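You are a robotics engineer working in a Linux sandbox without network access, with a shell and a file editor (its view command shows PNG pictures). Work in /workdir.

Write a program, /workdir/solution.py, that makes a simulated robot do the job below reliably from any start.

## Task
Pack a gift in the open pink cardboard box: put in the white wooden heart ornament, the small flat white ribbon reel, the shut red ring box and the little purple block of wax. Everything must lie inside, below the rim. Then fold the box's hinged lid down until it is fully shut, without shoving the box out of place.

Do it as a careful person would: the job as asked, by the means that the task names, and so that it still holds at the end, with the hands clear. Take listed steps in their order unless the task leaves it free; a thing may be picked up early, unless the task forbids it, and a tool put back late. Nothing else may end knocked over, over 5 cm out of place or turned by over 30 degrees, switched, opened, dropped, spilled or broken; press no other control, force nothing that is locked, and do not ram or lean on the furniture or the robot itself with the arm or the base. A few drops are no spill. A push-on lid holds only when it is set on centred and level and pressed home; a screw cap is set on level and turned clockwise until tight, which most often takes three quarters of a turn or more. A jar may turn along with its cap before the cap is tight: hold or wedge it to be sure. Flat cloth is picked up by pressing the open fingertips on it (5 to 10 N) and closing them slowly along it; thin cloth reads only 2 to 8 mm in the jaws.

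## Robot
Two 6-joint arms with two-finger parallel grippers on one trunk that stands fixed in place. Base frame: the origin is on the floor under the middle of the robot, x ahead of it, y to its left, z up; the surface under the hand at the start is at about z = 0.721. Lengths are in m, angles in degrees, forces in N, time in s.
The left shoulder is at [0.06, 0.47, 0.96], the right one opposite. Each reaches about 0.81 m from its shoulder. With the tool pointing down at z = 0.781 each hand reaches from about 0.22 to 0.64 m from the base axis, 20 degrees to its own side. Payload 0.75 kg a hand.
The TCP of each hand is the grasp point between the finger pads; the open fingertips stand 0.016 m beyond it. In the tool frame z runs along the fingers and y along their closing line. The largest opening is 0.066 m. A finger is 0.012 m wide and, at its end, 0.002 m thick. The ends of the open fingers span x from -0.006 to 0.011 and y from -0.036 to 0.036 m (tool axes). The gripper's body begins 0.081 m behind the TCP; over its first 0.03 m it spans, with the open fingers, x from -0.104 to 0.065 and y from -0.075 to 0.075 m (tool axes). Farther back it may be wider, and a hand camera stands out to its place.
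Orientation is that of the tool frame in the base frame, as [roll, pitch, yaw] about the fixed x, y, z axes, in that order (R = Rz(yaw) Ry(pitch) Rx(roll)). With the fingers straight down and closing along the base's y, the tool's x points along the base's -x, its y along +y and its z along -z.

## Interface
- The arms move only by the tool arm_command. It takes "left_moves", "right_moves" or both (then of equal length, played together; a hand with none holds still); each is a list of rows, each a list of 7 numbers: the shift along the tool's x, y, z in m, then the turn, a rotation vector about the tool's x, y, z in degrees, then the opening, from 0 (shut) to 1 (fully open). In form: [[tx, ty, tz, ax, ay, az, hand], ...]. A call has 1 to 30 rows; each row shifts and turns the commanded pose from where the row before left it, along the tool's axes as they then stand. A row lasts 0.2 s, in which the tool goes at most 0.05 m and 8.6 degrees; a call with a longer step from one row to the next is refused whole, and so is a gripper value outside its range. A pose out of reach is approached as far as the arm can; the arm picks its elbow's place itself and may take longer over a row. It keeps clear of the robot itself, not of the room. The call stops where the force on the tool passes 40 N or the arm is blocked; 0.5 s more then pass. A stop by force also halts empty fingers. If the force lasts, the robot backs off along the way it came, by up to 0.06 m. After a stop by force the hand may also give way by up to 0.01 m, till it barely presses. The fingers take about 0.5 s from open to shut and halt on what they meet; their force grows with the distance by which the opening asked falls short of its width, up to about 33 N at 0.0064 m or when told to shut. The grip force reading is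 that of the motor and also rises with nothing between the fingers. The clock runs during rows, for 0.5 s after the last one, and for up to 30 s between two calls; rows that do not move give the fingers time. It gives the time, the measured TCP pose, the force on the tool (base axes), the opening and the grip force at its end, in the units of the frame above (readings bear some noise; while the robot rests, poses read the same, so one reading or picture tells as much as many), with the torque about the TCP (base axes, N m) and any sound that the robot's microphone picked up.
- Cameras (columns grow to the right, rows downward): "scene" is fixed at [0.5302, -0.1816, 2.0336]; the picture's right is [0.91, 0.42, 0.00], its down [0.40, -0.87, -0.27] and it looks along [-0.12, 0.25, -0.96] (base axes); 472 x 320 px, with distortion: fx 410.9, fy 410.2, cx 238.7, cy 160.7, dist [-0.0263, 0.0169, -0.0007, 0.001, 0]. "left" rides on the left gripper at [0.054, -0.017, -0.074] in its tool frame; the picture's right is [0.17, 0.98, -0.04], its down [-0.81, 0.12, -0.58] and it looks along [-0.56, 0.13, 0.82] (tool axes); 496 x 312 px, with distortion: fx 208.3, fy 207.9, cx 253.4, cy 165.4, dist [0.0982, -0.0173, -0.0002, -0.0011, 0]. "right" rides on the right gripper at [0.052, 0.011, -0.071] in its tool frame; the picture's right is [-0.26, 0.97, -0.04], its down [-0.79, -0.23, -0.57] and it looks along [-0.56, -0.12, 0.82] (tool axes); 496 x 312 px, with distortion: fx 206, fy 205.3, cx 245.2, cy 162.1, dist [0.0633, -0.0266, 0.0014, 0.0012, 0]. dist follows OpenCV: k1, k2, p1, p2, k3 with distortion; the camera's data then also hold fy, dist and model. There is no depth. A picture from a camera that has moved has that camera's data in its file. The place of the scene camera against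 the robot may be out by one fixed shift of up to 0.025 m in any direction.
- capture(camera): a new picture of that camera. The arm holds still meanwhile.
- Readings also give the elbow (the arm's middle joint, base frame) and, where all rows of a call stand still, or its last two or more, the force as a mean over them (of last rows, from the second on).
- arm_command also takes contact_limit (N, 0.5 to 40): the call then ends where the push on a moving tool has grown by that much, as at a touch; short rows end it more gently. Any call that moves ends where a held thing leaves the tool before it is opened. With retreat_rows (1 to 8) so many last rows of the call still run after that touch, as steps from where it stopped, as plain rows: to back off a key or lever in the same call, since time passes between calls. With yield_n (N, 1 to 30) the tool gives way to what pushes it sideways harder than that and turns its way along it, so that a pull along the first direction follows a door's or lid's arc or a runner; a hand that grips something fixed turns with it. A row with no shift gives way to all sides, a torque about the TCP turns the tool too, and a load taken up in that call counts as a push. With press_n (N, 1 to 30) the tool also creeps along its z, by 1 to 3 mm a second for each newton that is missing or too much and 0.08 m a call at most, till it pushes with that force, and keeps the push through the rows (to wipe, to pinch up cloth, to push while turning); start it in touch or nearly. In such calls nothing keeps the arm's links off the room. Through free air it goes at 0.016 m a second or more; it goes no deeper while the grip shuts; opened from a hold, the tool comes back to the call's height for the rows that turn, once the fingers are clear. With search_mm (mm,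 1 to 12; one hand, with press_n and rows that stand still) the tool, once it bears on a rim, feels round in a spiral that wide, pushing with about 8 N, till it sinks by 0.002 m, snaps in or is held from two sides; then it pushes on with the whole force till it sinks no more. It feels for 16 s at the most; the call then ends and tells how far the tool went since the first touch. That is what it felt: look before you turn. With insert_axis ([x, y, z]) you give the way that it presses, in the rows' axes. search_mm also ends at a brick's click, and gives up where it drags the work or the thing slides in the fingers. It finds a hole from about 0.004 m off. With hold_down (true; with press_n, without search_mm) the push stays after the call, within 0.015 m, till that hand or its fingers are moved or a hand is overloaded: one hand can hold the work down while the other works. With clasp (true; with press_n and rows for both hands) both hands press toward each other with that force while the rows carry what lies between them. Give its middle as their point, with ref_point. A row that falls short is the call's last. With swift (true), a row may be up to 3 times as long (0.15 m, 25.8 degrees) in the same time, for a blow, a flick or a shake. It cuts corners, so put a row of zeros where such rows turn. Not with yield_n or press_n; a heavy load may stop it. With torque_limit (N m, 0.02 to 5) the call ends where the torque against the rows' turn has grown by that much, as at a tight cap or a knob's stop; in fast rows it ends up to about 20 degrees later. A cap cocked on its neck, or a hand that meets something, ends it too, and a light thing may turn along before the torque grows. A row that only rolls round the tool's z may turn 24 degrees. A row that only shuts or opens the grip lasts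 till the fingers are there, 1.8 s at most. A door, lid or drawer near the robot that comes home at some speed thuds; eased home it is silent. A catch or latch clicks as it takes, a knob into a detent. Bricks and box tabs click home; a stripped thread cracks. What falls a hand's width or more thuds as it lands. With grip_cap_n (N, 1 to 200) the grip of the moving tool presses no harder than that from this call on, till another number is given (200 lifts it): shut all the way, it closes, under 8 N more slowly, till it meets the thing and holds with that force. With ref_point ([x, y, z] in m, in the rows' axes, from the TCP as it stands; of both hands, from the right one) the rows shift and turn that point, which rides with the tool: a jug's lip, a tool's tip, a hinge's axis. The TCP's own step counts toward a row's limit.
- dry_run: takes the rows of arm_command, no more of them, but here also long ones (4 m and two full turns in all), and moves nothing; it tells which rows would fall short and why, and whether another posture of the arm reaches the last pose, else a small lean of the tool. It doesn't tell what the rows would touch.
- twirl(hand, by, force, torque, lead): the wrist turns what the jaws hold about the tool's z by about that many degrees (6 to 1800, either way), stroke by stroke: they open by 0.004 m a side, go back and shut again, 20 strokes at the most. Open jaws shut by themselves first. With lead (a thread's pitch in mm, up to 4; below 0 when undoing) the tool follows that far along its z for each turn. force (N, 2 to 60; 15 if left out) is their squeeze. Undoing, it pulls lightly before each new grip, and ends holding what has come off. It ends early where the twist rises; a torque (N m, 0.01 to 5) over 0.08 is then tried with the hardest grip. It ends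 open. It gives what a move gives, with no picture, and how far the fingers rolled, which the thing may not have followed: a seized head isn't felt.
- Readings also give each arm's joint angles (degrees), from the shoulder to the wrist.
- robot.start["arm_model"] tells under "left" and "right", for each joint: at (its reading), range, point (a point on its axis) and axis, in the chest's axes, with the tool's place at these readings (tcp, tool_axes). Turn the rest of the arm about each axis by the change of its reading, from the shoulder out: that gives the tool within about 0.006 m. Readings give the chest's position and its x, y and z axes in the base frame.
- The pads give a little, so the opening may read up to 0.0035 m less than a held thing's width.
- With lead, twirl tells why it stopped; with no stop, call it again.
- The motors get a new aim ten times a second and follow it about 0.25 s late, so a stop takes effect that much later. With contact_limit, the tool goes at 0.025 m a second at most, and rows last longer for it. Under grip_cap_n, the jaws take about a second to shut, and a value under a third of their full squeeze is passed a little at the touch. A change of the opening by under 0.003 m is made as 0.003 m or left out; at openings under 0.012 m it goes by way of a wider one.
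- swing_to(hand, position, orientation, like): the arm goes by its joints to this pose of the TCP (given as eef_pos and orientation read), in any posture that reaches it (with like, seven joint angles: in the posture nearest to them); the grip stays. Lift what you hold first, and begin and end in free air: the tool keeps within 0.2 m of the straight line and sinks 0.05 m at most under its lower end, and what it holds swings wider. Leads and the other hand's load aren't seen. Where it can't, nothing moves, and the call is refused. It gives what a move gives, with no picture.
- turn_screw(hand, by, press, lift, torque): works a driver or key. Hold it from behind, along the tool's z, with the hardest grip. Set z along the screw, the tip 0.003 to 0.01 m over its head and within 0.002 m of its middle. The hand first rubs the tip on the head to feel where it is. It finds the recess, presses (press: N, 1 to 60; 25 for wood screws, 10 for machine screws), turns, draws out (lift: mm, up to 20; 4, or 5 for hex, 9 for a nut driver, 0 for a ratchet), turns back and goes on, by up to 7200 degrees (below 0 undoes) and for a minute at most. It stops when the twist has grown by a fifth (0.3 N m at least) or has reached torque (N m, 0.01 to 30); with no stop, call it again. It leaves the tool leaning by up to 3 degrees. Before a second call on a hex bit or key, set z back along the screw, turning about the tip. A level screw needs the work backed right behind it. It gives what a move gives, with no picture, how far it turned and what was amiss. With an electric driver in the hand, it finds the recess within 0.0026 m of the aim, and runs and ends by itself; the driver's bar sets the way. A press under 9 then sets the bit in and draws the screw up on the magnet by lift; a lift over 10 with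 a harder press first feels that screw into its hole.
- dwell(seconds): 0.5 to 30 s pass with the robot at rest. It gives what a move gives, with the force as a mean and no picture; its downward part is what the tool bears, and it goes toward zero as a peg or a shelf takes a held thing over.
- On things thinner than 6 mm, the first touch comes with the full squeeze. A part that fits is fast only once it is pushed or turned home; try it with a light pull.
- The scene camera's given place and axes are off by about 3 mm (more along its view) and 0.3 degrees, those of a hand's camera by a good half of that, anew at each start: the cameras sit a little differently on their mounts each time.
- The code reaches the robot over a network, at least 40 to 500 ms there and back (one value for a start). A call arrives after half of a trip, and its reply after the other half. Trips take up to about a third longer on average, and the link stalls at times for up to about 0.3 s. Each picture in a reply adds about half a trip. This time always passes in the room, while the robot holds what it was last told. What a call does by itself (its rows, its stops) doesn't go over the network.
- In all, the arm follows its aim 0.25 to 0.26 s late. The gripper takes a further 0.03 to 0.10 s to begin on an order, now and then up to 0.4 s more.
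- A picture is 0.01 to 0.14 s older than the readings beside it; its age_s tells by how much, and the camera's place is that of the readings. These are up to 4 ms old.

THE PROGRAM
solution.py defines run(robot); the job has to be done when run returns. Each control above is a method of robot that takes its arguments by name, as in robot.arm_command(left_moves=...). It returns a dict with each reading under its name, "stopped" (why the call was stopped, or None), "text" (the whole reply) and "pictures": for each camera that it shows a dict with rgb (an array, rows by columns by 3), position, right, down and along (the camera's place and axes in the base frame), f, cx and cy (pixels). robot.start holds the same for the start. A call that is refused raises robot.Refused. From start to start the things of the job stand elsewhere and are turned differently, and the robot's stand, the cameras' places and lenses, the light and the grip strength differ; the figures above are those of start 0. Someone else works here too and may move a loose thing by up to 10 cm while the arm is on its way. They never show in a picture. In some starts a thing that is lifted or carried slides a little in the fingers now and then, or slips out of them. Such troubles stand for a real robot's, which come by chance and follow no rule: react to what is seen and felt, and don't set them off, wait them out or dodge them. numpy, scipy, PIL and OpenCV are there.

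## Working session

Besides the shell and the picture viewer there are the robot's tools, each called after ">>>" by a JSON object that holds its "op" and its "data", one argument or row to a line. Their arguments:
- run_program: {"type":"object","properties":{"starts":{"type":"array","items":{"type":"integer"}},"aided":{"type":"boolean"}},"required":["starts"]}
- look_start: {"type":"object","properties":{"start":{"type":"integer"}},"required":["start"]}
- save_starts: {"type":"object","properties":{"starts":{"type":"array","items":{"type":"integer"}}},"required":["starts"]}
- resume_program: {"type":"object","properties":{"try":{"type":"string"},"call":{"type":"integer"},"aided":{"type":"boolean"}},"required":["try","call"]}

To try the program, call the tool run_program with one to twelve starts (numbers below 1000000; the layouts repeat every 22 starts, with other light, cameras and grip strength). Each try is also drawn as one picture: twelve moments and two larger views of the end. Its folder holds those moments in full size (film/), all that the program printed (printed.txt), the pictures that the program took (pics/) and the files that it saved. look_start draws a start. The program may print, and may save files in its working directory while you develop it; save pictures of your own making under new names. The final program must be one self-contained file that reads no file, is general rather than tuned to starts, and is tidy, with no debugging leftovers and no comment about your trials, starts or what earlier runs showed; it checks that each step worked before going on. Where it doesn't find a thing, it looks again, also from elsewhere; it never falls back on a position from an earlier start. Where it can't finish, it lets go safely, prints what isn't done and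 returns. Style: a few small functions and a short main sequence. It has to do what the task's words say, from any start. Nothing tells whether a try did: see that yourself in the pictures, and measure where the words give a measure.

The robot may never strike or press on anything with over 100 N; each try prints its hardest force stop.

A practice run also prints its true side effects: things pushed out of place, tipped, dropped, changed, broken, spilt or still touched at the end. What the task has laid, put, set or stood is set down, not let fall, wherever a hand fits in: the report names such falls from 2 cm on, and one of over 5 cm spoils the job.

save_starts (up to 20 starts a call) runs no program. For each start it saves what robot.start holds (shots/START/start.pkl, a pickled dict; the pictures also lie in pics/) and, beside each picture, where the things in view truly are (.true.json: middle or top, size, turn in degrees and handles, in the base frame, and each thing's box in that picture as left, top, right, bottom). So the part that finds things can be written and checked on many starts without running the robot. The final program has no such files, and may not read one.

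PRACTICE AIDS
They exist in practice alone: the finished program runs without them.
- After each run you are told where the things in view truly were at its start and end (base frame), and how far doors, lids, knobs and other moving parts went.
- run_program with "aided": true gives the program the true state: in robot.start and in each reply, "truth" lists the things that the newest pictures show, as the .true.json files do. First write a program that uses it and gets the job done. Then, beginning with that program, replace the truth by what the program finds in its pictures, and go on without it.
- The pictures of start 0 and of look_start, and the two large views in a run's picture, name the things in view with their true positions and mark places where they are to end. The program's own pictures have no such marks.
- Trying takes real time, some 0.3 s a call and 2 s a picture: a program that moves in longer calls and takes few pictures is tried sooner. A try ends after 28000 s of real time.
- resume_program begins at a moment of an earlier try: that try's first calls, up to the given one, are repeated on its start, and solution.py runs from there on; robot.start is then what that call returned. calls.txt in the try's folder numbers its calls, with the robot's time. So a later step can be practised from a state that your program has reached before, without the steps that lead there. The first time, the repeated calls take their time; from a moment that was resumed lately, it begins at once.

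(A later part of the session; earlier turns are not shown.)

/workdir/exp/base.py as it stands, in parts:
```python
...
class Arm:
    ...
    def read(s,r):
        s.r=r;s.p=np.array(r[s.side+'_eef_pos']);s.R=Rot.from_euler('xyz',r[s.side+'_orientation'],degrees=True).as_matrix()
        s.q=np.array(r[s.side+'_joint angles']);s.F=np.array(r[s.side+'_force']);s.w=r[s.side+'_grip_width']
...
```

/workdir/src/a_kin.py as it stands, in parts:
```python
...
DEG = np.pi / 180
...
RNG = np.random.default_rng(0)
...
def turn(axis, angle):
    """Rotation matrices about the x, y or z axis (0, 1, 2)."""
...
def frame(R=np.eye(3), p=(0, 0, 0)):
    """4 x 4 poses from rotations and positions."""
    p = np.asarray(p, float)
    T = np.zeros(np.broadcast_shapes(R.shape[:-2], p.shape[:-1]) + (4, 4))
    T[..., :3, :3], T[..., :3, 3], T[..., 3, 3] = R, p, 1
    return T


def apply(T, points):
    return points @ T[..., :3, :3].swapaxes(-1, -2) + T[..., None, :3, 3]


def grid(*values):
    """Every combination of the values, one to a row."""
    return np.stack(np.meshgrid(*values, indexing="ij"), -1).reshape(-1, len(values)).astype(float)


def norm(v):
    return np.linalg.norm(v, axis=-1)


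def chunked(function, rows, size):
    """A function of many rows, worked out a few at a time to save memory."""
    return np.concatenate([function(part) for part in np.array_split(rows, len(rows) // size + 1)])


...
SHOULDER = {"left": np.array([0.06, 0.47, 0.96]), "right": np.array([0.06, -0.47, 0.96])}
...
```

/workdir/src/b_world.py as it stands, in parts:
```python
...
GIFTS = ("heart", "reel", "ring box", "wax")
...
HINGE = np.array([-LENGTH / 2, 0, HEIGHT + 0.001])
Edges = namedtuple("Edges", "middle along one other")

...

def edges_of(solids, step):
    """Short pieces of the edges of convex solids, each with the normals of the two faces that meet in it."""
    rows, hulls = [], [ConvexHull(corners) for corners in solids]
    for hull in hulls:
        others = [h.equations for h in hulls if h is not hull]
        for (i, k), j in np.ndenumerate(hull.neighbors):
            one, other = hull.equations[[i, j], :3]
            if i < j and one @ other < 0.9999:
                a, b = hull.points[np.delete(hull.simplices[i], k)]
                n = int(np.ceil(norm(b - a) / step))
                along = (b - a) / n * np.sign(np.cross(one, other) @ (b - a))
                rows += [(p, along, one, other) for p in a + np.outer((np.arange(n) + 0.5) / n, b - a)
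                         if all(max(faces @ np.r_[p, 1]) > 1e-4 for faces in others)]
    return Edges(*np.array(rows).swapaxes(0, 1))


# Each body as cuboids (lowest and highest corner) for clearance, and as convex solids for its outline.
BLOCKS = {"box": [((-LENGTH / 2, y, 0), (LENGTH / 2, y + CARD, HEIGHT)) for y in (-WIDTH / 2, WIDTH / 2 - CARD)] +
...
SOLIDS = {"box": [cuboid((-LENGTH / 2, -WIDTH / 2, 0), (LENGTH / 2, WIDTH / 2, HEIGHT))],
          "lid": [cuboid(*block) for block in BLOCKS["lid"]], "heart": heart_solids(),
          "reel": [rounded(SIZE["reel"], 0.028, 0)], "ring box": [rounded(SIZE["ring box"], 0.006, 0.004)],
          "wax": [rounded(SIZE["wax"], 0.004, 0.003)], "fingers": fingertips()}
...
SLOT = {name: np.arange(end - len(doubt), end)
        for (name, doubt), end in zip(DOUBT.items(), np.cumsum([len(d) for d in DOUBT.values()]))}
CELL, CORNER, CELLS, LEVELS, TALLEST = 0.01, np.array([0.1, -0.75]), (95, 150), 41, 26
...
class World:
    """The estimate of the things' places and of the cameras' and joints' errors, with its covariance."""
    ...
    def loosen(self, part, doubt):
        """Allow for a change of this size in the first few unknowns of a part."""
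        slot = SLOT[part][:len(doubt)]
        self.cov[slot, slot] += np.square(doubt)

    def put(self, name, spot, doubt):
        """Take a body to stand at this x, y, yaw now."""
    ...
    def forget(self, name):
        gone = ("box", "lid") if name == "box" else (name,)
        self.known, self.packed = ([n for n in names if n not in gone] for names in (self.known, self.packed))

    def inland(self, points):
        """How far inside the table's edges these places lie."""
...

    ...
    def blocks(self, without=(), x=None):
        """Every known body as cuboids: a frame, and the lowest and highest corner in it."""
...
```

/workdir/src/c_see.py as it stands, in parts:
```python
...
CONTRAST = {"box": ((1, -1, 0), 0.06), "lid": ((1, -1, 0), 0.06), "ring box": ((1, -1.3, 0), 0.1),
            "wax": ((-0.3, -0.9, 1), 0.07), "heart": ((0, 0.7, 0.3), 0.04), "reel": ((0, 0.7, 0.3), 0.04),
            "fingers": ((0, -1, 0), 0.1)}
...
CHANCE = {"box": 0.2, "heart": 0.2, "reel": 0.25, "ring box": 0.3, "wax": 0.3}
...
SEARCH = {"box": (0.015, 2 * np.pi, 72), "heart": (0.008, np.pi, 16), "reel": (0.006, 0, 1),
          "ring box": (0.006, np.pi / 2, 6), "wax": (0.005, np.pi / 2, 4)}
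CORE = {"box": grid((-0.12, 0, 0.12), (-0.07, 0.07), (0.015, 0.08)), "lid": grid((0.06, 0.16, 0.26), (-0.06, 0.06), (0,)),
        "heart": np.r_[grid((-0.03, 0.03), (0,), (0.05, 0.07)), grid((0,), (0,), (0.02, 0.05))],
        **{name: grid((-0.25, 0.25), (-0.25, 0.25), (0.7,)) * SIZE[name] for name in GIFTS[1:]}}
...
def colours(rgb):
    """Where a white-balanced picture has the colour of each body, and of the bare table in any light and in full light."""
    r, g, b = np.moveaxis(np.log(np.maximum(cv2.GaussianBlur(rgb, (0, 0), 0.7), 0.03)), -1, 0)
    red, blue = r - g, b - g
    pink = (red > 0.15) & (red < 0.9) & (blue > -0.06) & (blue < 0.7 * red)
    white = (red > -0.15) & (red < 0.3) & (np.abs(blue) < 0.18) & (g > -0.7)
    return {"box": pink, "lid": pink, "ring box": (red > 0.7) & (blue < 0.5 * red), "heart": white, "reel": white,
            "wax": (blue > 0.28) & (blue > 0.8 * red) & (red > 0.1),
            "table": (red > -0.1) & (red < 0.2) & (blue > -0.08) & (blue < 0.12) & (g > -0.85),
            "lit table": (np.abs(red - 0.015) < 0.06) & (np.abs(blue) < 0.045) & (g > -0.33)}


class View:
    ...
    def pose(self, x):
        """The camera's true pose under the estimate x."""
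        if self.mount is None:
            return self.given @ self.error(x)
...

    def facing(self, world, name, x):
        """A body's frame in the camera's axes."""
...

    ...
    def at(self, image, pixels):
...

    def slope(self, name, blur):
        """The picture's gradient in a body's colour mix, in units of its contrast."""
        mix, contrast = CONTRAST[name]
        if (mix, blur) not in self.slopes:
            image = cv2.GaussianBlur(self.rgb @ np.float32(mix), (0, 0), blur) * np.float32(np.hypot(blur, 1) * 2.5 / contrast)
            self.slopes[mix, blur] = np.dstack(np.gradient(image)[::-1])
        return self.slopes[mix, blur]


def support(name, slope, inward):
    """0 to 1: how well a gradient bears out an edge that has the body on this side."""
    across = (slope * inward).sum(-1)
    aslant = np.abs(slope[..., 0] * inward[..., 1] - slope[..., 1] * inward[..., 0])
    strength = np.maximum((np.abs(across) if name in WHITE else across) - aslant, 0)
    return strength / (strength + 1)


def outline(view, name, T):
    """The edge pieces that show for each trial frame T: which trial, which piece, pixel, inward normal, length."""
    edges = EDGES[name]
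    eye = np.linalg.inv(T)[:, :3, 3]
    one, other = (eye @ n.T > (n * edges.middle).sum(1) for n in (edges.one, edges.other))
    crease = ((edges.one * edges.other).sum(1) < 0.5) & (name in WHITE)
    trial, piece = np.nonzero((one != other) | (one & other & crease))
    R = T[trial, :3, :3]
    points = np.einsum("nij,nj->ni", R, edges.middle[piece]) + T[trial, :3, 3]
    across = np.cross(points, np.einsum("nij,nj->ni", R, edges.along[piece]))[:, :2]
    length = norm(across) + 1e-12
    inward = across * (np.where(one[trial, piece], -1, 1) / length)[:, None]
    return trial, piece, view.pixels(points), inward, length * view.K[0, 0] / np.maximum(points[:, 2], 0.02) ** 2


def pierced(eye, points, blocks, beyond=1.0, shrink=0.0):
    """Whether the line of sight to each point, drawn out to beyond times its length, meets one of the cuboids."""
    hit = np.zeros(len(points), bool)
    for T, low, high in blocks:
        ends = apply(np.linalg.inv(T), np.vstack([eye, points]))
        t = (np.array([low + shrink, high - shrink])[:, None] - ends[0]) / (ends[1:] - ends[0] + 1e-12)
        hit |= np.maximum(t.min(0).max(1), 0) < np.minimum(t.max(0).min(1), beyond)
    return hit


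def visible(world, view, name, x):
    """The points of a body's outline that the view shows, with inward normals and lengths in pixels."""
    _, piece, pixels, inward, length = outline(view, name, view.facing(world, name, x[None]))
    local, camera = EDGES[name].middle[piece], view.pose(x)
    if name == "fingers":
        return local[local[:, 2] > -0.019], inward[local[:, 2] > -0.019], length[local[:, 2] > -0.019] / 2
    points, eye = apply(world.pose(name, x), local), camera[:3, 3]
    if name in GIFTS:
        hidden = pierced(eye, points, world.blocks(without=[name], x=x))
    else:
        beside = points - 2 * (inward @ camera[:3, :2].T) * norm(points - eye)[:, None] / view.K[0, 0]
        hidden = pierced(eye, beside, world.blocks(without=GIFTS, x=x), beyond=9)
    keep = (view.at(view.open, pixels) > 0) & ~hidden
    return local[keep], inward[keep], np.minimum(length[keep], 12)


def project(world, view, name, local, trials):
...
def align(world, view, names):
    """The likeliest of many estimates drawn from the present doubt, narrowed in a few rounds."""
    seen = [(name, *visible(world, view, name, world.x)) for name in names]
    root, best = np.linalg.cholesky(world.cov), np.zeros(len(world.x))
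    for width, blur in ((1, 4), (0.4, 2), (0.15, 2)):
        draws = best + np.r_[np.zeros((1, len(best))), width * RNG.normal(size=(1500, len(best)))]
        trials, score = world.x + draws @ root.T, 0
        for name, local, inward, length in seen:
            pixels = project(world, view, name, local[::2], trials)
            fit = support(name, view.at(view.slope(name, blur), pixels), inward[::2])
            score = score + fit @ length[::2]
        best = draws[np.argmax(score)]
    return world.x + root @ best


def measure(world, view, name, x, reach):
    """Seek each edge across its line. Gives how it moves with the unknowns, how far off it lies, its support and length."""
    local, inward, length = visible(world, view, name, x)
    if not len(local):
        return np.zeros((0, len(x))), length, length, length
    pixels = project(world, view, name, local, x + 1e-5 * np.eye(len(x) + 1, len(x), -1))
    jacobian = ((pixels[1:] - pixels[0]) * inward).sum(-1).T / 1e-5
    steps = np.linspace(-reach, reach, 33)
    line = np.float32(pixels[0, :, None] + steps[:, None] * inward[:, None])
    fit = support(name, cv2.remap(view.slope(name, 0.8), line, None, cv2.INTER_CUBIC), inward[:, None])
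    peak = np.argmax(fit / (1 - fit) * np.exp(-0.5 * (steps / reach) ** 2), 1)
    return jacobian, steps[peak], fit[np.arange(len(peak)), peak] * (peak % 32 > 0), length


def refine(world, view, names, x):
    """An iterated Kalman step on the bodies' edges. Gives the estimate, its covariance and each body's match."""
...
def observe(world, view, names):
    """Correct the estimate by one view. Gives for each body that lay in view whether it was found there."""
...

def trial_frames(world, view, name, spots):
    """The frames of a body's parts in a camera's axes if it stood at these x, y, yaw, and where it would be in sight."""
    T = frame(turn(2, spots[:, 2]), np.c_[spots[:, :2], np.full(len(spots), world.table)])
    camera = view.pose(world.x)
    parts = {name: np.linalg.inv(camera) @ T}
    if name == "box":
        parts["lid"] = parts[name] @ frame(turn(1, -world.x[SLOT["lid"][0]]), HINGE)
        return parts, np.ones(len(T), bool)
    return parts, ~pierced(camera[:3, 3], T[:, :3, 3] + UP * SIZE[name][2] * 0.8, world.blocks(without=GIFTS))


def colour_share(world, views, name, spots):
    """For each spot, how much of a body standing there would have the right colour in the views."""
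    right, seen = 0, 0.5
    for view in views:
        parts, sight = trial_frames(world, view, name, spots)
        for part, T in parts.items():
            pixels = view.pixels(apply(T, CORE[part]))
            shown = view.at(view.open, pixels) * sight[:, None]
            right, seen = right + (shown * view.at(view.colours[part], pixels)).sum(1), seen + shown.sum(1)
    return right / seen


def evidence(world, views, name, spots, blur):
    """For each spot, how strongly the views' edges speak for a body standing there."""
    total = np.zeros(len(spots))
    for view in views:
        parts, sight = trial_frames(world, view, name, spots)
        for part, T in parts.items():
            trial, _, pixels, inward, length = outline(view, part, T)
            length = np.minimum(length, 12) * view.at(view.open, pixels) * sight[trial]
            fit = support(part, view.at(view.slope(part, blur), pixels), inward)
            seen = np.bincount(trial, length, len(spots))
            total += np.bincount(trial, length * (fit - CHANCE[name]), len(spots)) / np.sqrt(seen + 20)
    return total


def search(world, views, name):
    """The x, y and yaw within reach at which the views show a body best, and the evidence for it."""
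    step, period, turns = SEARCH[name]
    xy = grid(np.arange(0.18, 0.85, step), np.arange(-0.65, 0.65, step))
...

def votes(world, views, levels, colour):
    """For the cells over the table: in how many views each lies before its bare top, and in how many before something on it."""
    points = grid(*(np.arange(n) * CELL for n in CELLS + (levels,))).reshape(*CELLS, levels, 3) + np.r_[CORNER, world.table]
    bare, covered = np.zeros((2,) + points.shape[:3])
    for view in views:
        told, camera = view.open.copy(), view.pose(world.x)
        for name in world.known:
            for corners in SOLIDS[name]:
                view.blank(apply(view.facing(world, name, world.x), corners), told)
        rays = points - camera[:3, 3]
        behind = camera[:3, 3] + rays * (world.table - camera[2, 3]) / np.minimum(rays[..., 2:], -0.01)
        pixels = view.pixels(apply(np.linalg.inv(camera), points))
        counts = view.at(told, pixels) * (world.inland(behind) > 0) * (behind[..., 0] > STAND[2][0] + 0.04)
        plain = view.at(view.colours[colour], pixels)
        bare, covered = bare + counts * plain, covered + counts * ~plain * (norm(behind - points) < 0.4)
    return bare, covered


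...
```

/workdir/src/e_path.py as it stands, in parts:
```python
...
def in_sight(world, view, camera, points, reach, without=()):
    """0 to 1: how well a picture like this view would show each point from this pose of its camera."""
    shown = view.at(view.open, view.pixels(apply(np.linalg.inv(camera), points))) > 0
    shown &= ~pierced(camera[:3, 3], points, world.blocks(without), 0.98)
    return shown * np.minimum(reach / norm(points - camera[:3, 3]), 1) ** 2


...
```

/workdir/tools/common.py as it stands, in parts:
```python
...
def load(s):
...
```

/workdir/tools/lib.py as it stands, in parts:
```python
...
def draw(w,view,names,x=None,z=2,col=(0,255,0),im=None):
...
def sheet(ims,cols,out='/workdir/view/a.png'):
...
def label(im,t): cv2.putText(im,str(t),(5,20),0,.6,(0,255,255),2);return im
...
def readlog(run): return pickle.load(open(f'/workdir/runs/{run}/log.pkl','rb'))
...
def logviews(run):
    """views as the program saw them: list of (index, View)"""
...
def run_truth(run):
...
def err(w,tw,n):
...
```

View /workdir/view/a.png

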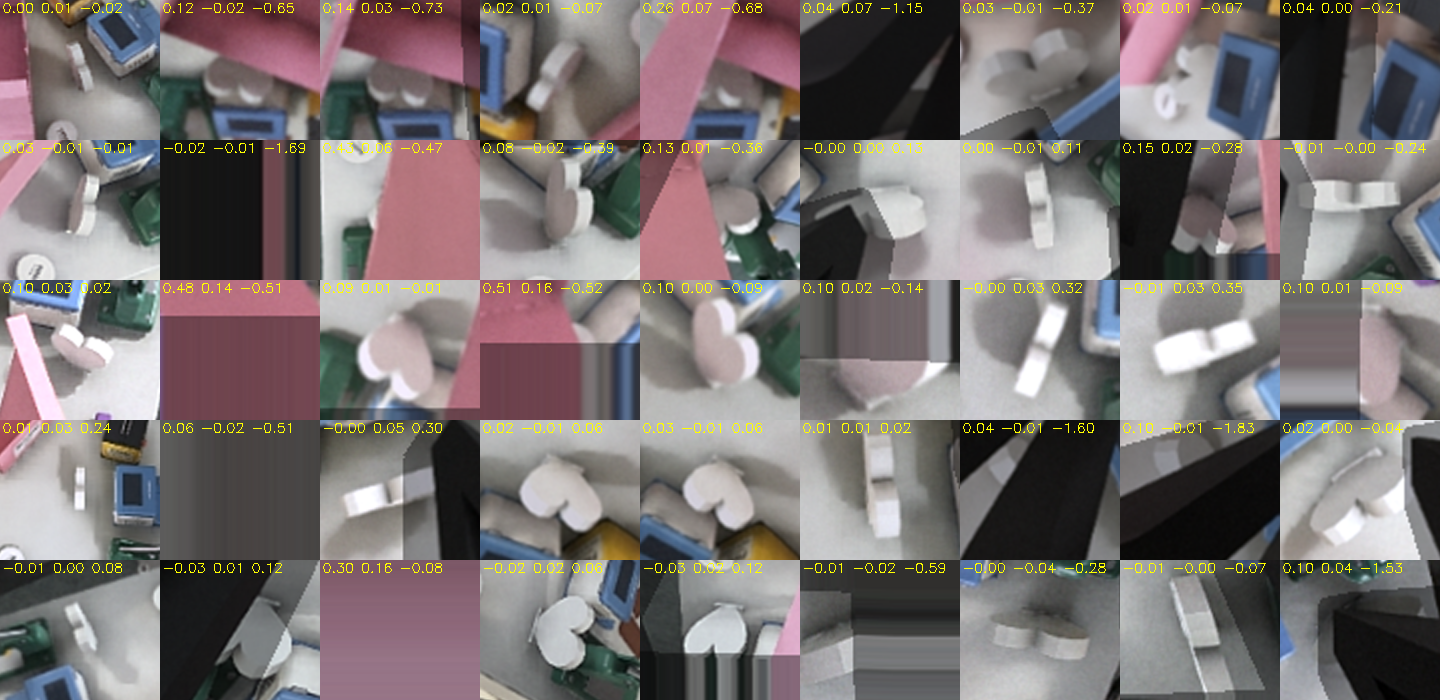

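```bash
cd /workdir && python3 - <<'E'
p='src/c_see.py';s=open(p).read()
s=s.replace("white = (red > -0.15) & (red < 0.3) & (np.abs(blue) < 0.18) & (g > -0.7)","white = (red > -0.12) & (red < 0.3) & (blue > -0.1) & (blue < 0.15) & (g > -0.95)")
old=s[s.index('def pierced'):s.index('def visible')]
s=s.replace(old,'''def first_hit(eye, points, blocks):
    """How far the line of sight to each point gets before it meets one of the cuboids, in units of its length."""
    hit = np.full(len(points), np.inf)
    for T, low, high in blocks:
        ends = apply(np.linalg.inv(T), np.vstack([eye, points]))
        t = (np.array([low, high])[:, None] - ends[0]) / (ends[1:] - ends[0] + 1e-12)
        enters = np.maximum(t.min(0).max(1), 0)
        hit = np.where(enters < t.max(0).min(1), np.minimum(hit, enters), hit)
    return hit


''')
s=s.replace("hidden = pierced(eye, points, world.blocks(without=[name], x=x))","hidden = first_hit(eye, points, world.blocks(without=[name], x=x)) < 1")
s=s.replace("hidden = pierced(eye, beside, world.blocks(without=GIFTS, x=x), beyond=9)","hidden = first_hit(eye, beside, world.blocks(without=GIFTS, x=x)) < np.inf")
s=s.replace("which trial, which piece, pixel, inward normal, length.","which trial, which piece, place, inward normal, length.").replace("return trial, piece, view.pixels(points), inward,","return trial, piece, points, inward,")
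s=s.replace("    _, piece, pixels, inward, length = outline(view, name, view.facing(world, name, x[None]))","    _, piece, before, inward, length = outline(view, name, view.facing(world, name, x[None]))").replace("keep = (view.at(view.open, pixels) > 0) & ~hidden","keep = (view.at(view.open, view.pixels(before)) > 0) & ~hidden")
s=s.replace('''        return self.slopes[mix, blur]

''','''        return self.slopes[mix, blur]

    def crests(self, name, blur):
        """The gradient scaled to less than 1, and the less the farther off the crest of an edge."""
        if (CONTRAST[name], blur) not in self.slopes:
            slope, side = self.slope(name, blur), 2 * int(2 * blur) + 3
            top = cv2.dilate(norm(slope), np.ones((side, side))) + 1e-6
            self.slopes[CONTRAST[name], blur] = slope * (norm(slope) / top / (1 + top))[..., None]
        return self.slopes[CONTRAST[name], blur]

    def shade(self, world, without):
        """Work out how deep each pixel sees before a finger or a known body is in the way."""
        camera, (rows, columns) = self.pose(world.x), self.open.shape
        rays = apply(camera, grid(range(0, columns, 2), range(0, rows, 2), [1]) @ np.linalg.inv(self.K).T)
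        depth = np.minimum(first_hit(camera[:3, 3], rays, world.blocks(without)), 9).reshape(-1, (rows + 1) // 2).T
        self.depth = cv2.erode(cv2.resize(depth, (columns, rows), interpolation=cv2.INTER_NEAREST), np.ones((7, 7))) * self.open

    def shows(self, points):
        """The pixels of points in the camera's axes, and whether nothing is in the way of them."""
        pixels = self.pixels(points)
        return pixels, self.at(self.depth, pixels) > np.maximum(0.96 * points[..., 2], 0)

''')
old=s[s.index('def trial_frames'):s.index('def votes')]
s=s.replace(old,'''def trial_frames(world, view, name, spots):
    """The frames of a body's parts in a camera's axes if it stood at these x, y, yaw."""
    T = np.linalg.inv(view.pose(world.x)) @ frame(turn(2, spots[:, 2]), np.c_[spots[:, :2], np.full(len(spots), world.table)])
    return {name: T, "lid": T @ frame(turn(1, -world.x[SLOT["lid"][0]]), HINGE)} if name == "box" else {name: T}


def colour_count(view, name, T):
    """For each trial frame: how many points inside a body show its colour, and how many show at all."""
    pixels, shown = view.shows(apply(T, CORE[name]))
    return np.array([(shown & view.at(view.colours[name], pixels)).sum(1), shown.sum(1)])


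def colour_share(world, views, name, spots):
    right, shown = sum(colour_count(view, *part) for view in views for part in trial_frames(world, view, name, spots).items())
    return right / (shown + 0.5)


def evidence(world, views, name, spots, blur):
    """For each spot, how strongly the views' edges and colours speak for a body standing there."""
    total = np.zeros(len(spots))
    for view in views:
        for part, T in trial_frames(world, view, name, spots).items():
            trial, _, points, inward, length = outline(view, part, T)
            pixels, shown = view.shows(points)
            length = np.minimum(length, 12) * shown
            right, inside = colour_count(view, part, T)
            fit = support(part, view.at(view.crests(part, blur), pixels), inward) - CHANCE - COL * ((inside - right) / (inside + 1))[trial]
            total += np.bincount(trial, length * fit, len(spots)) / np.sqrt(np.bincount(trial, length, len(spots)) + 20)
    return total


def search(world, views, name, allowed=lambda xy: True):
    """The x, y and yaw within reach at which the views show a body best, and the evidence for it."""
    step, period, turns = SEARCH[name]
    for view in views:
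        view.shade(world, [name] if name in GIFTS else world.known)
    xy = grid(np.arange(0.18, 0.85, step), np.arange(-0.65, 0.65, step))
    xy = xy[(np.min([norm(xy - shoulder[:2]) for shoulder in SHOULDER.values()], 0) < 0.8) & (world.inland(xy) > -CELL) & allowed(xy)]
    spots = np.c_[np.repeat(xy, turns, 0), np.tile(np.arange(turns) * period / turns, len(xy))]
    spots = spots[chunked(lambda part: colour_share(world, views, name, part), spots, 20000) > 0.7]
    for width, blur in ((0, 2), (0.5, 1.2), (0.25, 0.8), (0.12, 0.8)):
        if not len(spots):
            return None, 0
        if width:
            nudges = RNG.normal(size=(len(spots), 30, 3)) * width * np.array([step, step, period / turns])
            spots = np.r_[spots, (spots[:, None] + nudges).reshape(-1, 3)]
        score = chunked(lambda part: evidence(world, views, name, part, blur), spots, 2000)
        spots = spots[np.argsort(-score)[:30 if width else 100]]
    return spots[0], score.max()


''')
import re
s=re.sub(r'CHANCE = \{.*\}\n','CHANCE, COL, ASLANT = 0.08, 0.3, 2\n',s)
s=s.replace("else across) - aslant, 0)\n    return strength / (strength + 1)","else across) - ASLANT * aslant, 0)\n    return strength").replace('"""0 to 1: how well a gradient bears out an edge that has the body on this side."""','"""How much of a gradient bears out an edge that has the body on this side."""').replace("    strength = np.maximum((np.abs","    return np.maximum((np.abs").replace(", 0)\n    return strength\n",", 0)\n")
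s=s.replace("view.at(view.slope(name, blur), pixels), inward[::2])","view.at(view.crests(name, blur), pixels), inward[::2])")
s=s.replace('''    peak = np.argmax(fit / (1 - fit) * np.exp(-0.5 * (steps / reach) ** 2), 1)
    return jacobian, steps[peak], fit[np.arange(len(peak)), peak] * (peak % 32 > 0), length''','''    peak = np.argmax(fit * np.exp(-0.5 * (steps / reach) ** 2), 1)
    return jacobian, steps[peak], (fit / (1 + fit))[np.arange(len(peak)), peak] * (peak % 32 > 0), length''')
open(p,'w').write(s)
p='src/e_path.py';s=open(p).read()
s=s.replace("shown &= ~pierced(camera[:3, 3], points, world.blocks(without), 0.98)","shown &= first_hit(camera[:3, 3], points, world.blocks(without)) > 0.98");open(p,'w').write(s)
E
cat > /tmp/s3.py <<'E'
exec(open('/workdir/tools/lib.py').read())
name=sys.argv[1];CHANCE,COL,ASLANT=map(float,sys.argv[2:5])
out=[];t=time.time()
for s in range(11):
    run=f'009_start{s}';vs=logviews(run)[:9];w=World();w.__dict__=pickle.load(open(f'/tmp/w{s}.pkl','rb'))
    true=w.x[SLOT[name]][:3].copy();w.forget(name)
    out.append([search(w,vs,name,lambda xy:norm(xy-true[:2])<.02)[1],search(w,vs,name,lambda xy:norm(xy-true[:2])>.05)[1]])
print(sys.argv[1:],round(time.time()-t));print(np.array(out).T.round(0))
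E
export OMP_NUM_THREADS=1; (python3 /tmp/s3.py heart 0.08 0.3 2 > /tmp/o1 2>&1 & python3 /tmp/s3.py heart 0.12 0.4 1 > /tmp/o2 2>&1; wait); cat /tmp/o1 /tmp/o2; (python3 /tmp/s3.py reel 0.08 0.3 2 > /tmp/o1 2>&1 & (python3 /tmp/s3.py wax 0.08 0.3 2;python3 /tmp/s3.py 'ring box' 0.08 0.3 2) > /tmp/o2 2>&1; wait); cat /tmp/o1 /tmp/o2
```

```text
['heart', '0.08', '0.3', '2'] 207
[[10.  9.  8. 15. 14. 16. 19. 18.  9. 17. 16.]
 [ 8.  8.  7.  8.  8.  6. 10.  6.  5.  5.  5.]]
['heart', '0.12', '0.4', '1'] 206
[[11.  9.  9. 16. 15. 17. 21. 19. 11. 18. 17.]
 [ 8.  7.  7.  9.  8.  6. 10.  7.  3.  6.  5.]]
['reel', '0.08', '0.3', '2'] 31
[[12. 21. 11. 16. 22. 33. 33. 14. 15. 13. 16.]
 [ 4.  2.  3.  4.  5.  4.  4.  3.  1.  4.  2.]]
['wax', '0.08', '0.3', '2'] 18
[[11. 10. 10.  8. 13. 13. 15. 13.  7. 11.  6.]
 [ 0.  0.  0.  0.  0.  0.  0.  0.  0.  0.  0.]]
['ring box', '0.08', '0.3', '2'] 22
[[30. 35. 17. 18. 23. 23. 29. 26. 16. 14. 17.]
 [ 5.  0.  0.  0.  0.  6.  0.  0.  3.  4.  0.]]
```

```bash
cd /workdir && sed -i 's/^CHANCE, COL, ASLANT = .*/CHANCE, COL, ASLANT = 0.12, 0.4, 1/' src/c_see.py && cat > /tmp/s7.py <<'E'
exec(open('/workdir/tools/lib.py').read())
ims=[]
for s in sys.argv[2:]:
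    run=f'009_start{s}';vs=logviews(run)[:9];w=World();w.__dict__=pickle.load(open(f'/tmp/w{s}.pkl','rb'));name='heart'
    true=w.x[SLOT[name]][:3].copy();w.forget(name)
    for f in (lambda xy:norm(xy-true[:2])<.02,lambda xy:norm(xy-true[:2])>.05):
        spot=search(w,vs,name,f)[0];w.x[SLOT['heart'][:3]]=spot
        for v in vs:
            im=draw(w,v,['heart'],z=3);c=project(w,v,'heart',np.array([[0,0,.04]]),w.x)[0]*3
            ims.append(label(cv2.getRectSubPix(im,(160,140),tuple(map(float,c))),f"{evidence(w,[v],'heart',spot[None],.8)[0]:.1f}"))
sheet(ims,9,sys.argv[1])
E
export OMP_NUM_THREADS=1; (python3 /tmp/s7.py /tmp/a1.png 1 2 & python3 /tmp/s7.py /tmp/a2.png 0 6; wait); python3 -c "
import cv2,numpy as np;cv2.imwrite('/workdir/view/a.png',np.vstack([cv2.imread('/tmp/a1.png'),cv2.imread('/tmp/a2.png')]))"
```

```text
(no output)
```

View /workdir/view/a.png

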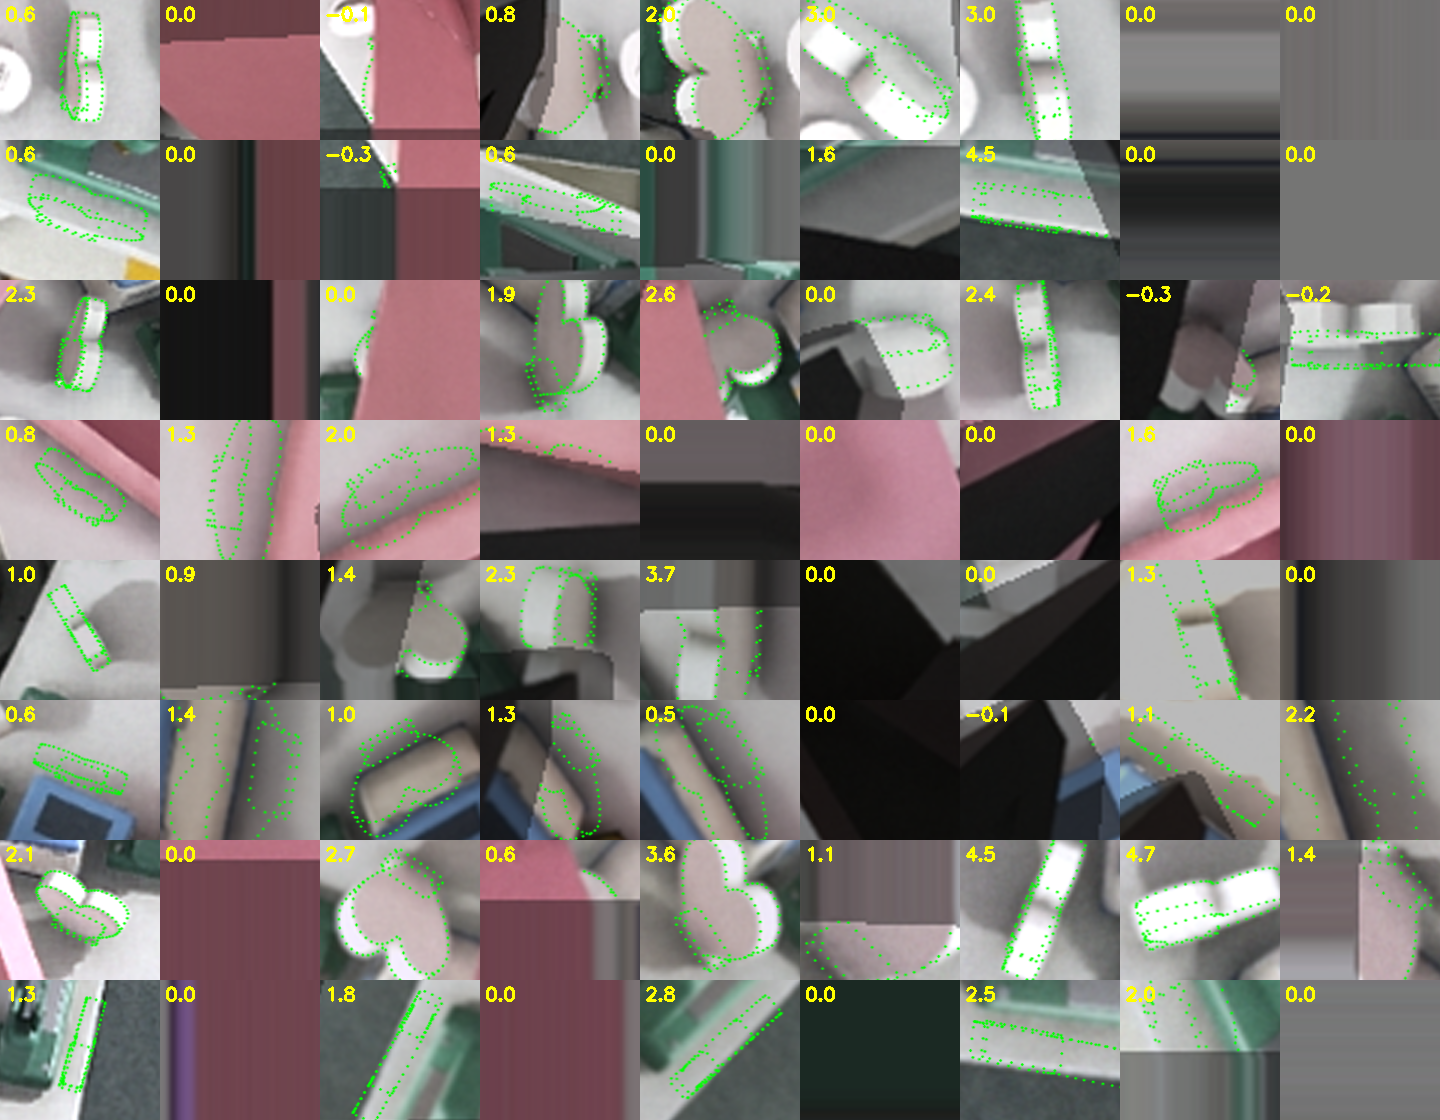

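```bash
cd /workdir && python3 - <<'E'
p='src/b_world.py';s=open(p).read()
s=s.replace('Edges = namedtuple("Edges", "middle along one other")','Edges = namedtuple("Edges", "middle along one other clear")')
old=s[s.index('def edges_of'):s.index('# Each body as cuboids')]
s=s.replace(old,'''def clear_ways(point, hulls):
    """For each direction in a cube of 11 x 11 x 11, whether a ray from the point misses the convex hulls."""
    ways, clear = grid(*[range(-5, 6)] * 3), np.ones(11 ** 3, bool)
    for faces in hulls:
        rate = ways @ faces[:, :3].T + 1e-9
        t = -(faces @ np.r_[point, 1] + 0.001) / rate
        clear &= np.where(rate < 0, t, 0).max(1) >= np.where(rate > 0, t, np.inf).min(1)
    return clear.reshape(11, 11, 11)


def edges_of(solids, step):
    """Short pieces of the edges of convex solids, each with the normals of its two faces and from where it shows."""
    rows, hulls = [], [ConvexHull(corners) for corners in solids]
    for hull in hulls:
        others = [h.equations for h in hulls if h is not hull]
        for (i, k), j in np.ndenumerate(hull.neighbors):
            one, other = hull.equations[[i, j], :3]
            if i < j and one @ other < 0.9999:
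                a, b = hull.points[np.delete(hull.simplices[i], k)]
                n = int(np.ceil(norm(b - a) / step))
                along = (b - a) / n * np.sign(np.cross(one, other) @ (b - a))
                rows += [(p, along, one, other, clear_ways(p, others)) for p in a + np.outer((np.arange(n) + 0.5) / n, b - a)
                         if all(max(faces @ np.r_[p, 1]) > 1e-4 for faces in others)]
    return Edges(*map(np.array, zip(*rows)))


''')
open(p,'w').write(s)
p='src/c_see.py';s=open(p).read()
s=s.replace('''    R = T[trial, :3, :3]
''','''    if len(SOLIDS[name]) > 1:
        way = eye[trial] - edges.middle[piece]
        clear = edges.clear[(piece, *np.rint(5 + 5 * way / abs(way).max(1, keepdims=True)).astype(int).T)]
        trial, piece = trial[clear], piece[clear]
    R = T[trial, :3, :3]
''')
s=s.replace('''            top = cv2.dilate(''','''            slope = slope - cv2.GaussianBlur(slope, (0, 0), HP + 2 * blur)
            top = cv2.dilate(''').replace("CHANCE, COL, ASLANT = 0.12, 0.4, 1","CHANCE, COL, ASLANT, HP, GAIN = 0.12, 0.4, 1, 1, 1").replace("/ top / (1 + top))","/ top / (1 / GAIN + top))")
open(p,'w').write(s)
E
cat > /tmp/s3.py <<'E'
exec(open('/workdir/tools/lib.py').read())
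name=sys.argv[1];P=[list(map(float,a.split(','))) for a in sys.argv[2:]]
out=[];t=time.time()
for s in (0,1,2,3,4,6,8):
    run=f'009_start{s}';vs=logviews(run)[:9];w=World();w.__dict__=pickle.load(open(f'/tmp/w{s}.pkl','rb'))
    true=w.x[SLOT[name]][:3].copy();w.forget(name);row=[]
    for CHANCE,COL,ASLANT,HP,GAIN in P:
        for v in vs: v.slopes={}
        row+=[search(w,vs,name,lambda xy:norm(xy-true[:2])<.02)[1],search(w,vs,name,lambda xy:(norm(xy-true[:2])>.05)&(norm(xy-true[:2])<.3))[1]]
    out.append(row)
for p,o in zip(P,np.array(out).T.reshape(len(P),2,-1)): print(p,o[0].round(1),o[1].round(1))
E
export OMP_NUM_THREADS=1; (python3 /tmp/s3.py heart .12,.4,1,1,1 .2,.4,1,1,2 .25,.6,1,1,4 > /tmp/o1 2>&1 & python3 /tmp/s3.py heart .2,.4,1,3,2 .15,.4,2,1,2 .2,.4,1,0,3 > /tmp/o2 2>&1; wait); cat /tmp/o1 /tmp/o2
cat > /tmp/s8.py <<'E'
exec(open('/workdir/tools/lib.py').read())
run=f'009_start{sys.argv[1]}';vs=logviews(run)[:9];w=World();tw=run_truth(run)
for name in ("box","ring box","wax"):
    spot,score=search(w,vs[:1],name);w.put(name,spot,[.03,.03,.1]);w.x,w.cov,m=refine(w,vs[0],[name]+["lid"]*(name=="box"),w.x)
ims=[draw(w,vs[0],w.known,z=1)]
for v in vs[1:]:
    w.loosen(v.camera,np.full(6,.05*DEG));im=draw(w,v,w.known,z=1,col=(255,0,0));f=observe(w,v,w.known+['fingers'])
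    ims.append(label(draw(w,v,w.known+['fingers'],z=1,im=im),[n for n in f if not f[n]]));print(v.i,w.x[SLOT[v.camera]]/DEG,np.sqrt(np.diag(w.cov))[SLOT[v.camera]]/DEG,err(w,tw,'box'),(w.x-tw.x)[:2]*(1e3,1/DEG),np.sqrt(np.diag(w.cov))[:2]*(1e3,1/DEG))
sheet(ims,3)
E
python3 /tmp/s8.py 2
```

```text
[0.12, 0.4, 1.0, 1.0, 1.0] [ 9.4  8.6  7.8 15.6 12.5 17.1 10.7] [ 2.9  3.5  2.9  2.6  2.9  8.6 -0.5]
[0.2, 0.4, 1.0, 1.0, 2.0] [ 5.8  4.4  2.9 11.7  7.6 11.7  5.6] [-0.1  0.7 -1.5 -1.7 -0.6  3.7 -4.5]
[0.25, 0.6, 1.0, 1.0, 4.0] [ 3.6  1.9 -0.1  9.   4.2  8.   2.4] [-1.7 -0.8 -2.9 -4.2  0.5  1.4 -6.8]
[0.2, 0.4, 1.0, 3.0, 2.0] [ 6.6  5.9  4.4 12.9  9.8 14.1  6.2] [ 2.6  3.1  1.1 -0.8 -0.7  4.8 -3.3]
[0.15, 0.4, 2.0, 1.0, 2.0] [ 6.   4.7  2.9 10.9  7.2 10.7  4.7] [ 0.6  1.7 -0.1 -0.4  0.2  5.2 -3.6]
[0.2, 0.4, 1.0, 0.0, 3.0] [ 5.   3.4  2.  10.7  6.1  9.9  5.2] [-0.4 -0.3 -1.6 -2.3 -0.6  2.6 -5.1]
5 [-0.75  0.1   0.12  0.84  0.3   0.98] [0.91 0.54 0.62 0.5  1.06 1.07]  2.7 -1.2  0.6 [-3.04  0.25] [5.   0.36]
7 [-0.11  0.03  0.    0.86  0.19  1.87] [0.44 0.51 0.56 0.26 0.4  0.3 ]  4.2  0.3  0.6 [-4.53  0.32] [4.37 0.3 ]
9 [-0.3   0.43  0.01  0.56  0.14  1.63] [0.39 0.35 0.44 0.18 0.24 0.26]  1.2 -3.2  0.6 [-7.82 -0.11] [3.6  0.23]
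11 [-0.32  0.41 -0.05  0.4   0.13  1.64] [0.36 0.34 0.41 0.13 0.22 0.19] -1.2 -4.0  0.7 [-7.09 -0.27] [2.81 0.21]
14 [ 0.56 -0.02 -0.    1.26  2.74 -1.84] [0.41 0.44 0.62 0.46 0.7  0.51] -2.8 -6.7  0.4 [-7.6  -0.25] [2.71 0.2 ]
16 [-0.09  0.11 -0.12  1.12  3.15 -3.04] [0.24 0.39 0.58 0.18 0.43 0.29] -3.8 -11.1  0.0 [-10.2   -0.25] [2.21 0.17]
19 [ 0.34 -0.24  0.95  1.13  2.34 -2.14] [0.15 0.33 0.47 0.15 0.36 0.17] -5.1 -8.3  0.0 [-8.74 -0.05] [1.81 0.15]
21 [ 0.21 -0.53  0.96  1.29  2.65 -2.08] [0.15 0.31 0.47 0.15 0.32 0.17] -5.3 -9.5 -0.1 [-9.05 -0.14] [1.79 0.14]
```

View /workdir/view/a.png

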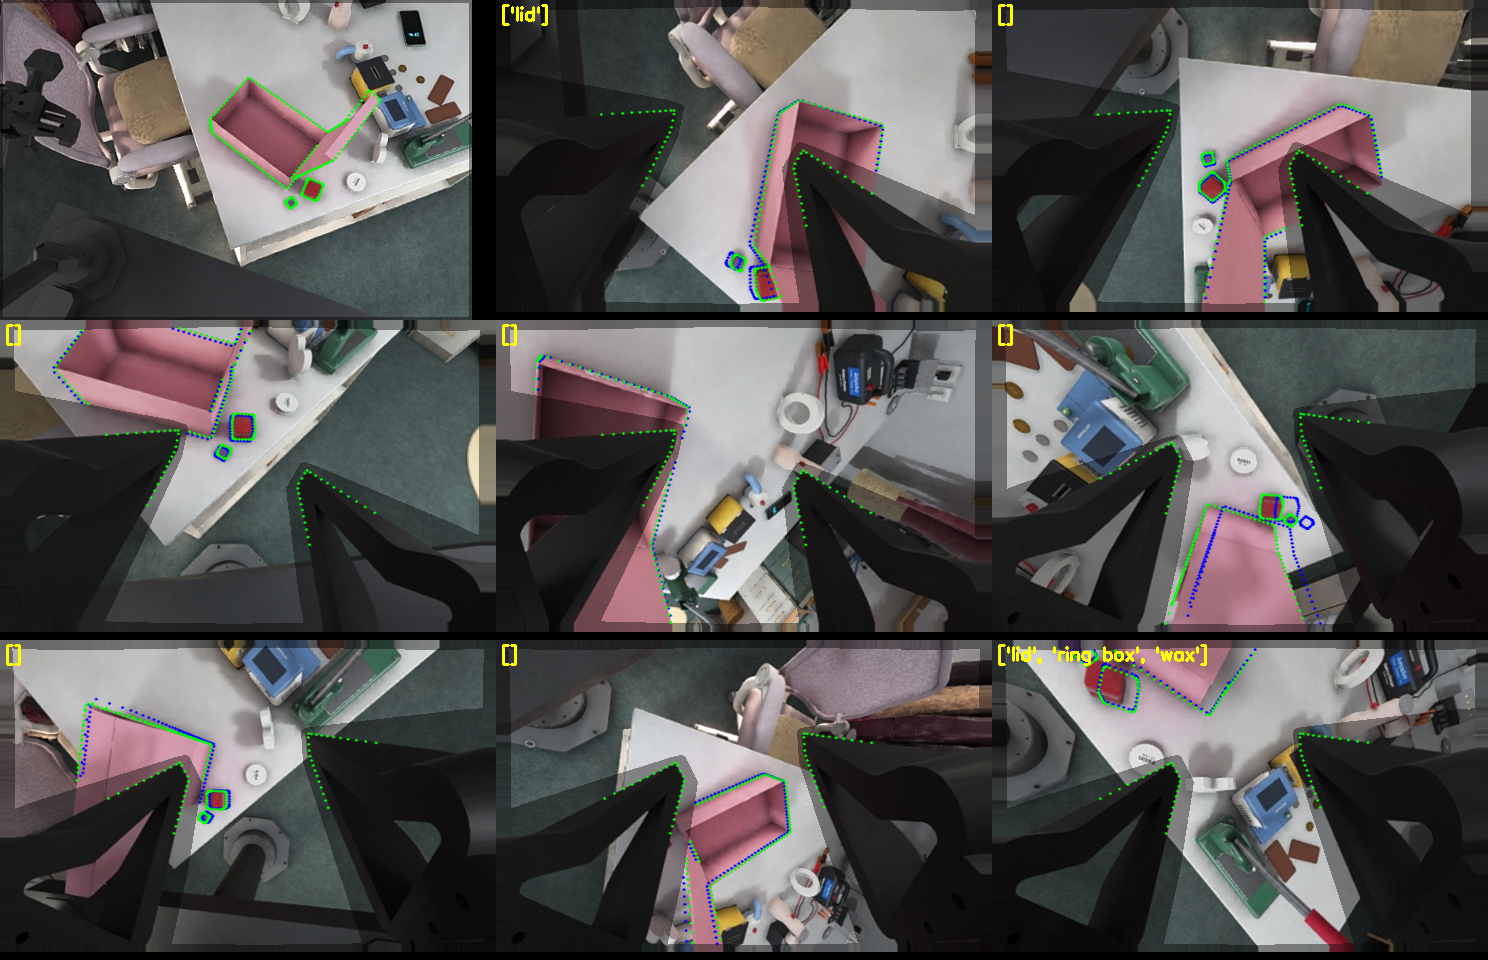

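```bash
cd /workdir && python3 - <<'E'
p='src/c_see.py';s=open(p).read()
s=s.replace("CHANCE, COL, ASLANT, HP, GAIN = 0.12, 0.4, 1, 1, 1","CHANCE = 0.12").replace("HP + 2 * blur","1 + 2 * blur").replace("(1 / GAIN + top)","(1 + top)").replace("ASLANT * aslant","aslant").replace("COL * ((inside","0.4 * ((inside")
open(p,'w').write(s)
E
cat > /tmp/s9.py <<'E'
exec(open('/workdir/tools/lib.py').read())
for s in sys.argv[1:]:
  run=f'009_start{s}';vs=logviews(run)[:9];log=readlog(run)
  for side in SHOULDER:
    H=[];sl=np.r_[SLOT[side],SLOT[side+' camera']]
    for v in vs:
        if v.camera!=side: continue
        w=run_truth(run);w.cov[sl,sl]*=2;f=observe(w,v,w.known+['fingers'])
        P=[measure(w,v,n,w.x,2) for n in f if f[n]];J,o,fit,L=(np.concatenate(c) for c in zip(*P));wt=L*fit**2*(abs(o)<1)
        H.append((v,J[:,sl],o+J[:,sl]@w.x[sl],wt,np.sqrt(np.average(o**2,weights=wt))))
    prior=np.linalg.inv(World().cov[np.ix_(sl,sl)])
    x=np.linalg.solve(prior+sum((J.T*wt*.25)@J for _,J,o,wt,_ in H),sum((J.T*wt*.25)@o for _,J,o,wt,_ in H))
    print(s,side[0],x[:6]/DEG,x[6:9]/DEG,x[9:]*1e3,'rms',np.array([np.sqrt(np.average((o-J@x)**2,weights=wt)) for _,J,o,wt,_ in H]),np.array([h[4] for h in H]))
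    if s=='2' and side=='right':
        for v,*_ in H: print('    ',v.i,v.q/DEG,log[v.i-1][2][side+'_joint angles'],log[v.i][2]['pictures'][side]['age_s'])
E
export OMP_NUM_THREADS=1; (python3 /tmp/s9.py 0 1 2 3 4 5 > /tmp/o1 2>&1 & python3 /tmp/s9.py 6 7 8 9 10 > /tmp/o2 2>&1; wait); cat /tmp/o1 /tmp/o2
```

```text
0 l [-0.22  0.56 -0.57  1.29  1.25  0.84] [-0.07  0.14 -0.14] [ 2.73 -0.77 -0.6 ] rms [0.35 0.47 0.47 0.3 ] [0.28 0.31 0.31 0.25]
0 r [ 1.37  0.5  -0.3  -4.03 -0.05  0.99] [-0.11 -0.07 -0.07] [0.38 1.54 0.48] rms [0.49 0.74 0.56 0.42] [0.29 0.31 0.32 0.24]
1 l [ 1.67 -0.54  0.88 -4.41 -0.48  0.69] [-0.29  0.09 -0.12] [-0.29 -0.9  -2.17] rms [0.47 0.4  0.56 0.51] [0.24 0.26 0.26 0.24]
1 r [ 1.25 -0.12  0.21 -2.85 -0.63  0.63] [-0.22  0.46  0.23] [ 0.26 -0.26 -2.77] rms [0.75 0.42 0.47 0.62] [0.26 0.26 0.21 0.23]
2 l [-0.01 -0.04 -0.22  0.54  0.74  2.04] [-0.55  0.17  0.08] [ 0.37 -2.18 -1.01] rms [0.71 0.4  0.72 0.84] [0.2  0.25 0.27 0.28]
2 r [-1.17 -0.51  0.38  3.26  1.31 -3.65] [-0.21  0.18  0.1 ] [ 0.46 -0.92 -0.59] rms [0.89 1.32 1.19 0.79] [0.35 0.34 0.23 0.3 ]
     14 [ 27.52  34.27  47.59 -12.03  99.63 -77.11] [27.5, 34.1, 0.0, 47.8, -12.1, 99.5, -77.2] 0.028
     16 [  33.27   20.41   47.49  -12.72   79.74 -154.56] [33.2, 20.4, 0.0, 47.6, -12.8, 79.6, -154.7] 0.013
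     19 [66.11 29.15 46.26 12.93 65.6  80.75] [66.1, 29.2, 0.0, 46.1, 12.9, 65.7, 80.7] 0.036
     21 [16.45 21.15 77.23 41.53 53.54 63.62] [16.4, 21.2, 0.0, 77.1, 41.5, 53.6, 63.5] 0.014
3 l [ 1.22  0.65 -0.9  -1.29  2.84  0.49] [-0.1   0.69 -0.02] [ 0.08 -1.44  0.27] rms [0.43 0.66 0.76 0.43] [0.32 0.28 0.3  0.33]
3 r [-0.19  0.49 -0.41  0.13  0.57 -1.58] [-0.13 -0.36 -0.11] [ 1.71 -0.07 -0.08] rms [0.49 0.73 0.43 0.51] [0.24 0.24 0.3  0.26]
4 l [ 0.41 -0.76  0.62 -1.23 -1.15  4.04] [ 0.06  0.31 -0.03] [1.29 0.74 1.63] rms [0.83 0.47 3.5  0.93] [0.34 0.26 0.32 0.25]
4 r [ 1.23  0.33  0.01 -3.14 -0.77  0.32] [ 0.25 -0.11 -0.07] [ 0.24 -1.68 -0.31] rms [0.34 0.38 0.33 0.41] [0.25 0.28 0.26 0.34]
5 l [ 0.99 -0.31  0.47 -3.03 -0.41  0.69] [-0.09  0.14  0.02] [-0.28 -0.67 -2.27] rms [0.37 0.38 0.46 0.29] [0.27 0.33 0.29 0.26]
5 r [-0.84  0.13 -0.49  1.38  1.79 -3.32] [-0.08 -0.08  0.11] [-0.35 -0.07  2.96] rms [0.33 0.5  0.4  0.27] [0.26 0.3  0.3  0.24]
6 l [ 0.41 -0.7   0.69 -1.07 -0.16 -1.59] [-0.04 -0.02 -0.  ] [-0.54  1.55  1.8 ] rms [0.41 0.37 0.43 0.42] [0.25 0.31 0.26 0.31]
6 r [-0.62 -0.32  0.43  1.46  0.04  2.08] [-0.2   0.16  0.12] [ 1.89 -0.15  0.55] rms [0.38 0.39 0.37 0.41] [0.3  0.32 0.32 0.28]
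7 l [ 2.09  0.52 -0.86 -4.81  1.98  1.01] [-0.44  0.22 -0.02] [-0.68  0.63 -1.28] rms [0.54 0.61 0.52 0.49] [0.35 0.32 0.28 0.26]
7 r [-0.07  0.28 -0.46  0.82  0.13  1.71] [-0.4   0.15  0.17] [ 1.9  -0.29  1.72] rms [0.45 0.39 0.49 0.44] [0.27 0.28 0.31 0.34]
8 l [-1.08  0.12 -0.1   3.16 -0.06  0.03] [ 0.11 -0.04 -0.1 ] [ 1.7  -0.44  0.92] rms [0.3  0.31 0.31 0.31] [0.27 0.25 0.27 0.27]
8 r [-0.82 -0.63  0.23  1.91 -1.43 -0.22] [ 0.25 -0.01  0.01] [-0.52 -1.11 -0.1 ] rms [0.51 0.4  0.7  0.63] [0.2  0.27 0.3  0.29]
9 l [-0.72  0.52 -0.33  2.46  0.42 -1.32] [ 0.12  0.03 -0.05] [-0.01  0.6  -1.57] rms [0.42 0.37 0.42 0.42] [0.36 0.32 0.38 0.37]
9 r [-0.59 -0.04  0.1   1.07  0.8  -2.86] [ 0.05 -0.02 -0.09] [ 2.13 -0.07  0.07] rms [0.33 0.47 0.42 0.45] [0.28 0.43 0.35 0.35]
10 l [-0.08  0.33 -0.77  1.82  2.69  6.57] [ 0.06  0.47 -0.02] [-0.21 -0.3   0.26] rms [0.62 0.96 0.54 0.59] [0.32 0.35 0.3  0.35]
10 r [-0.51 -0.59  0.58  1.63 -0.58 -0.16] [ 0.08 -0.05  0.08] [ 0.27  0.22 -1.22] rms [0.46 0.34 0.32 0.48] [0.28 0.23 0.27 0.31]
```

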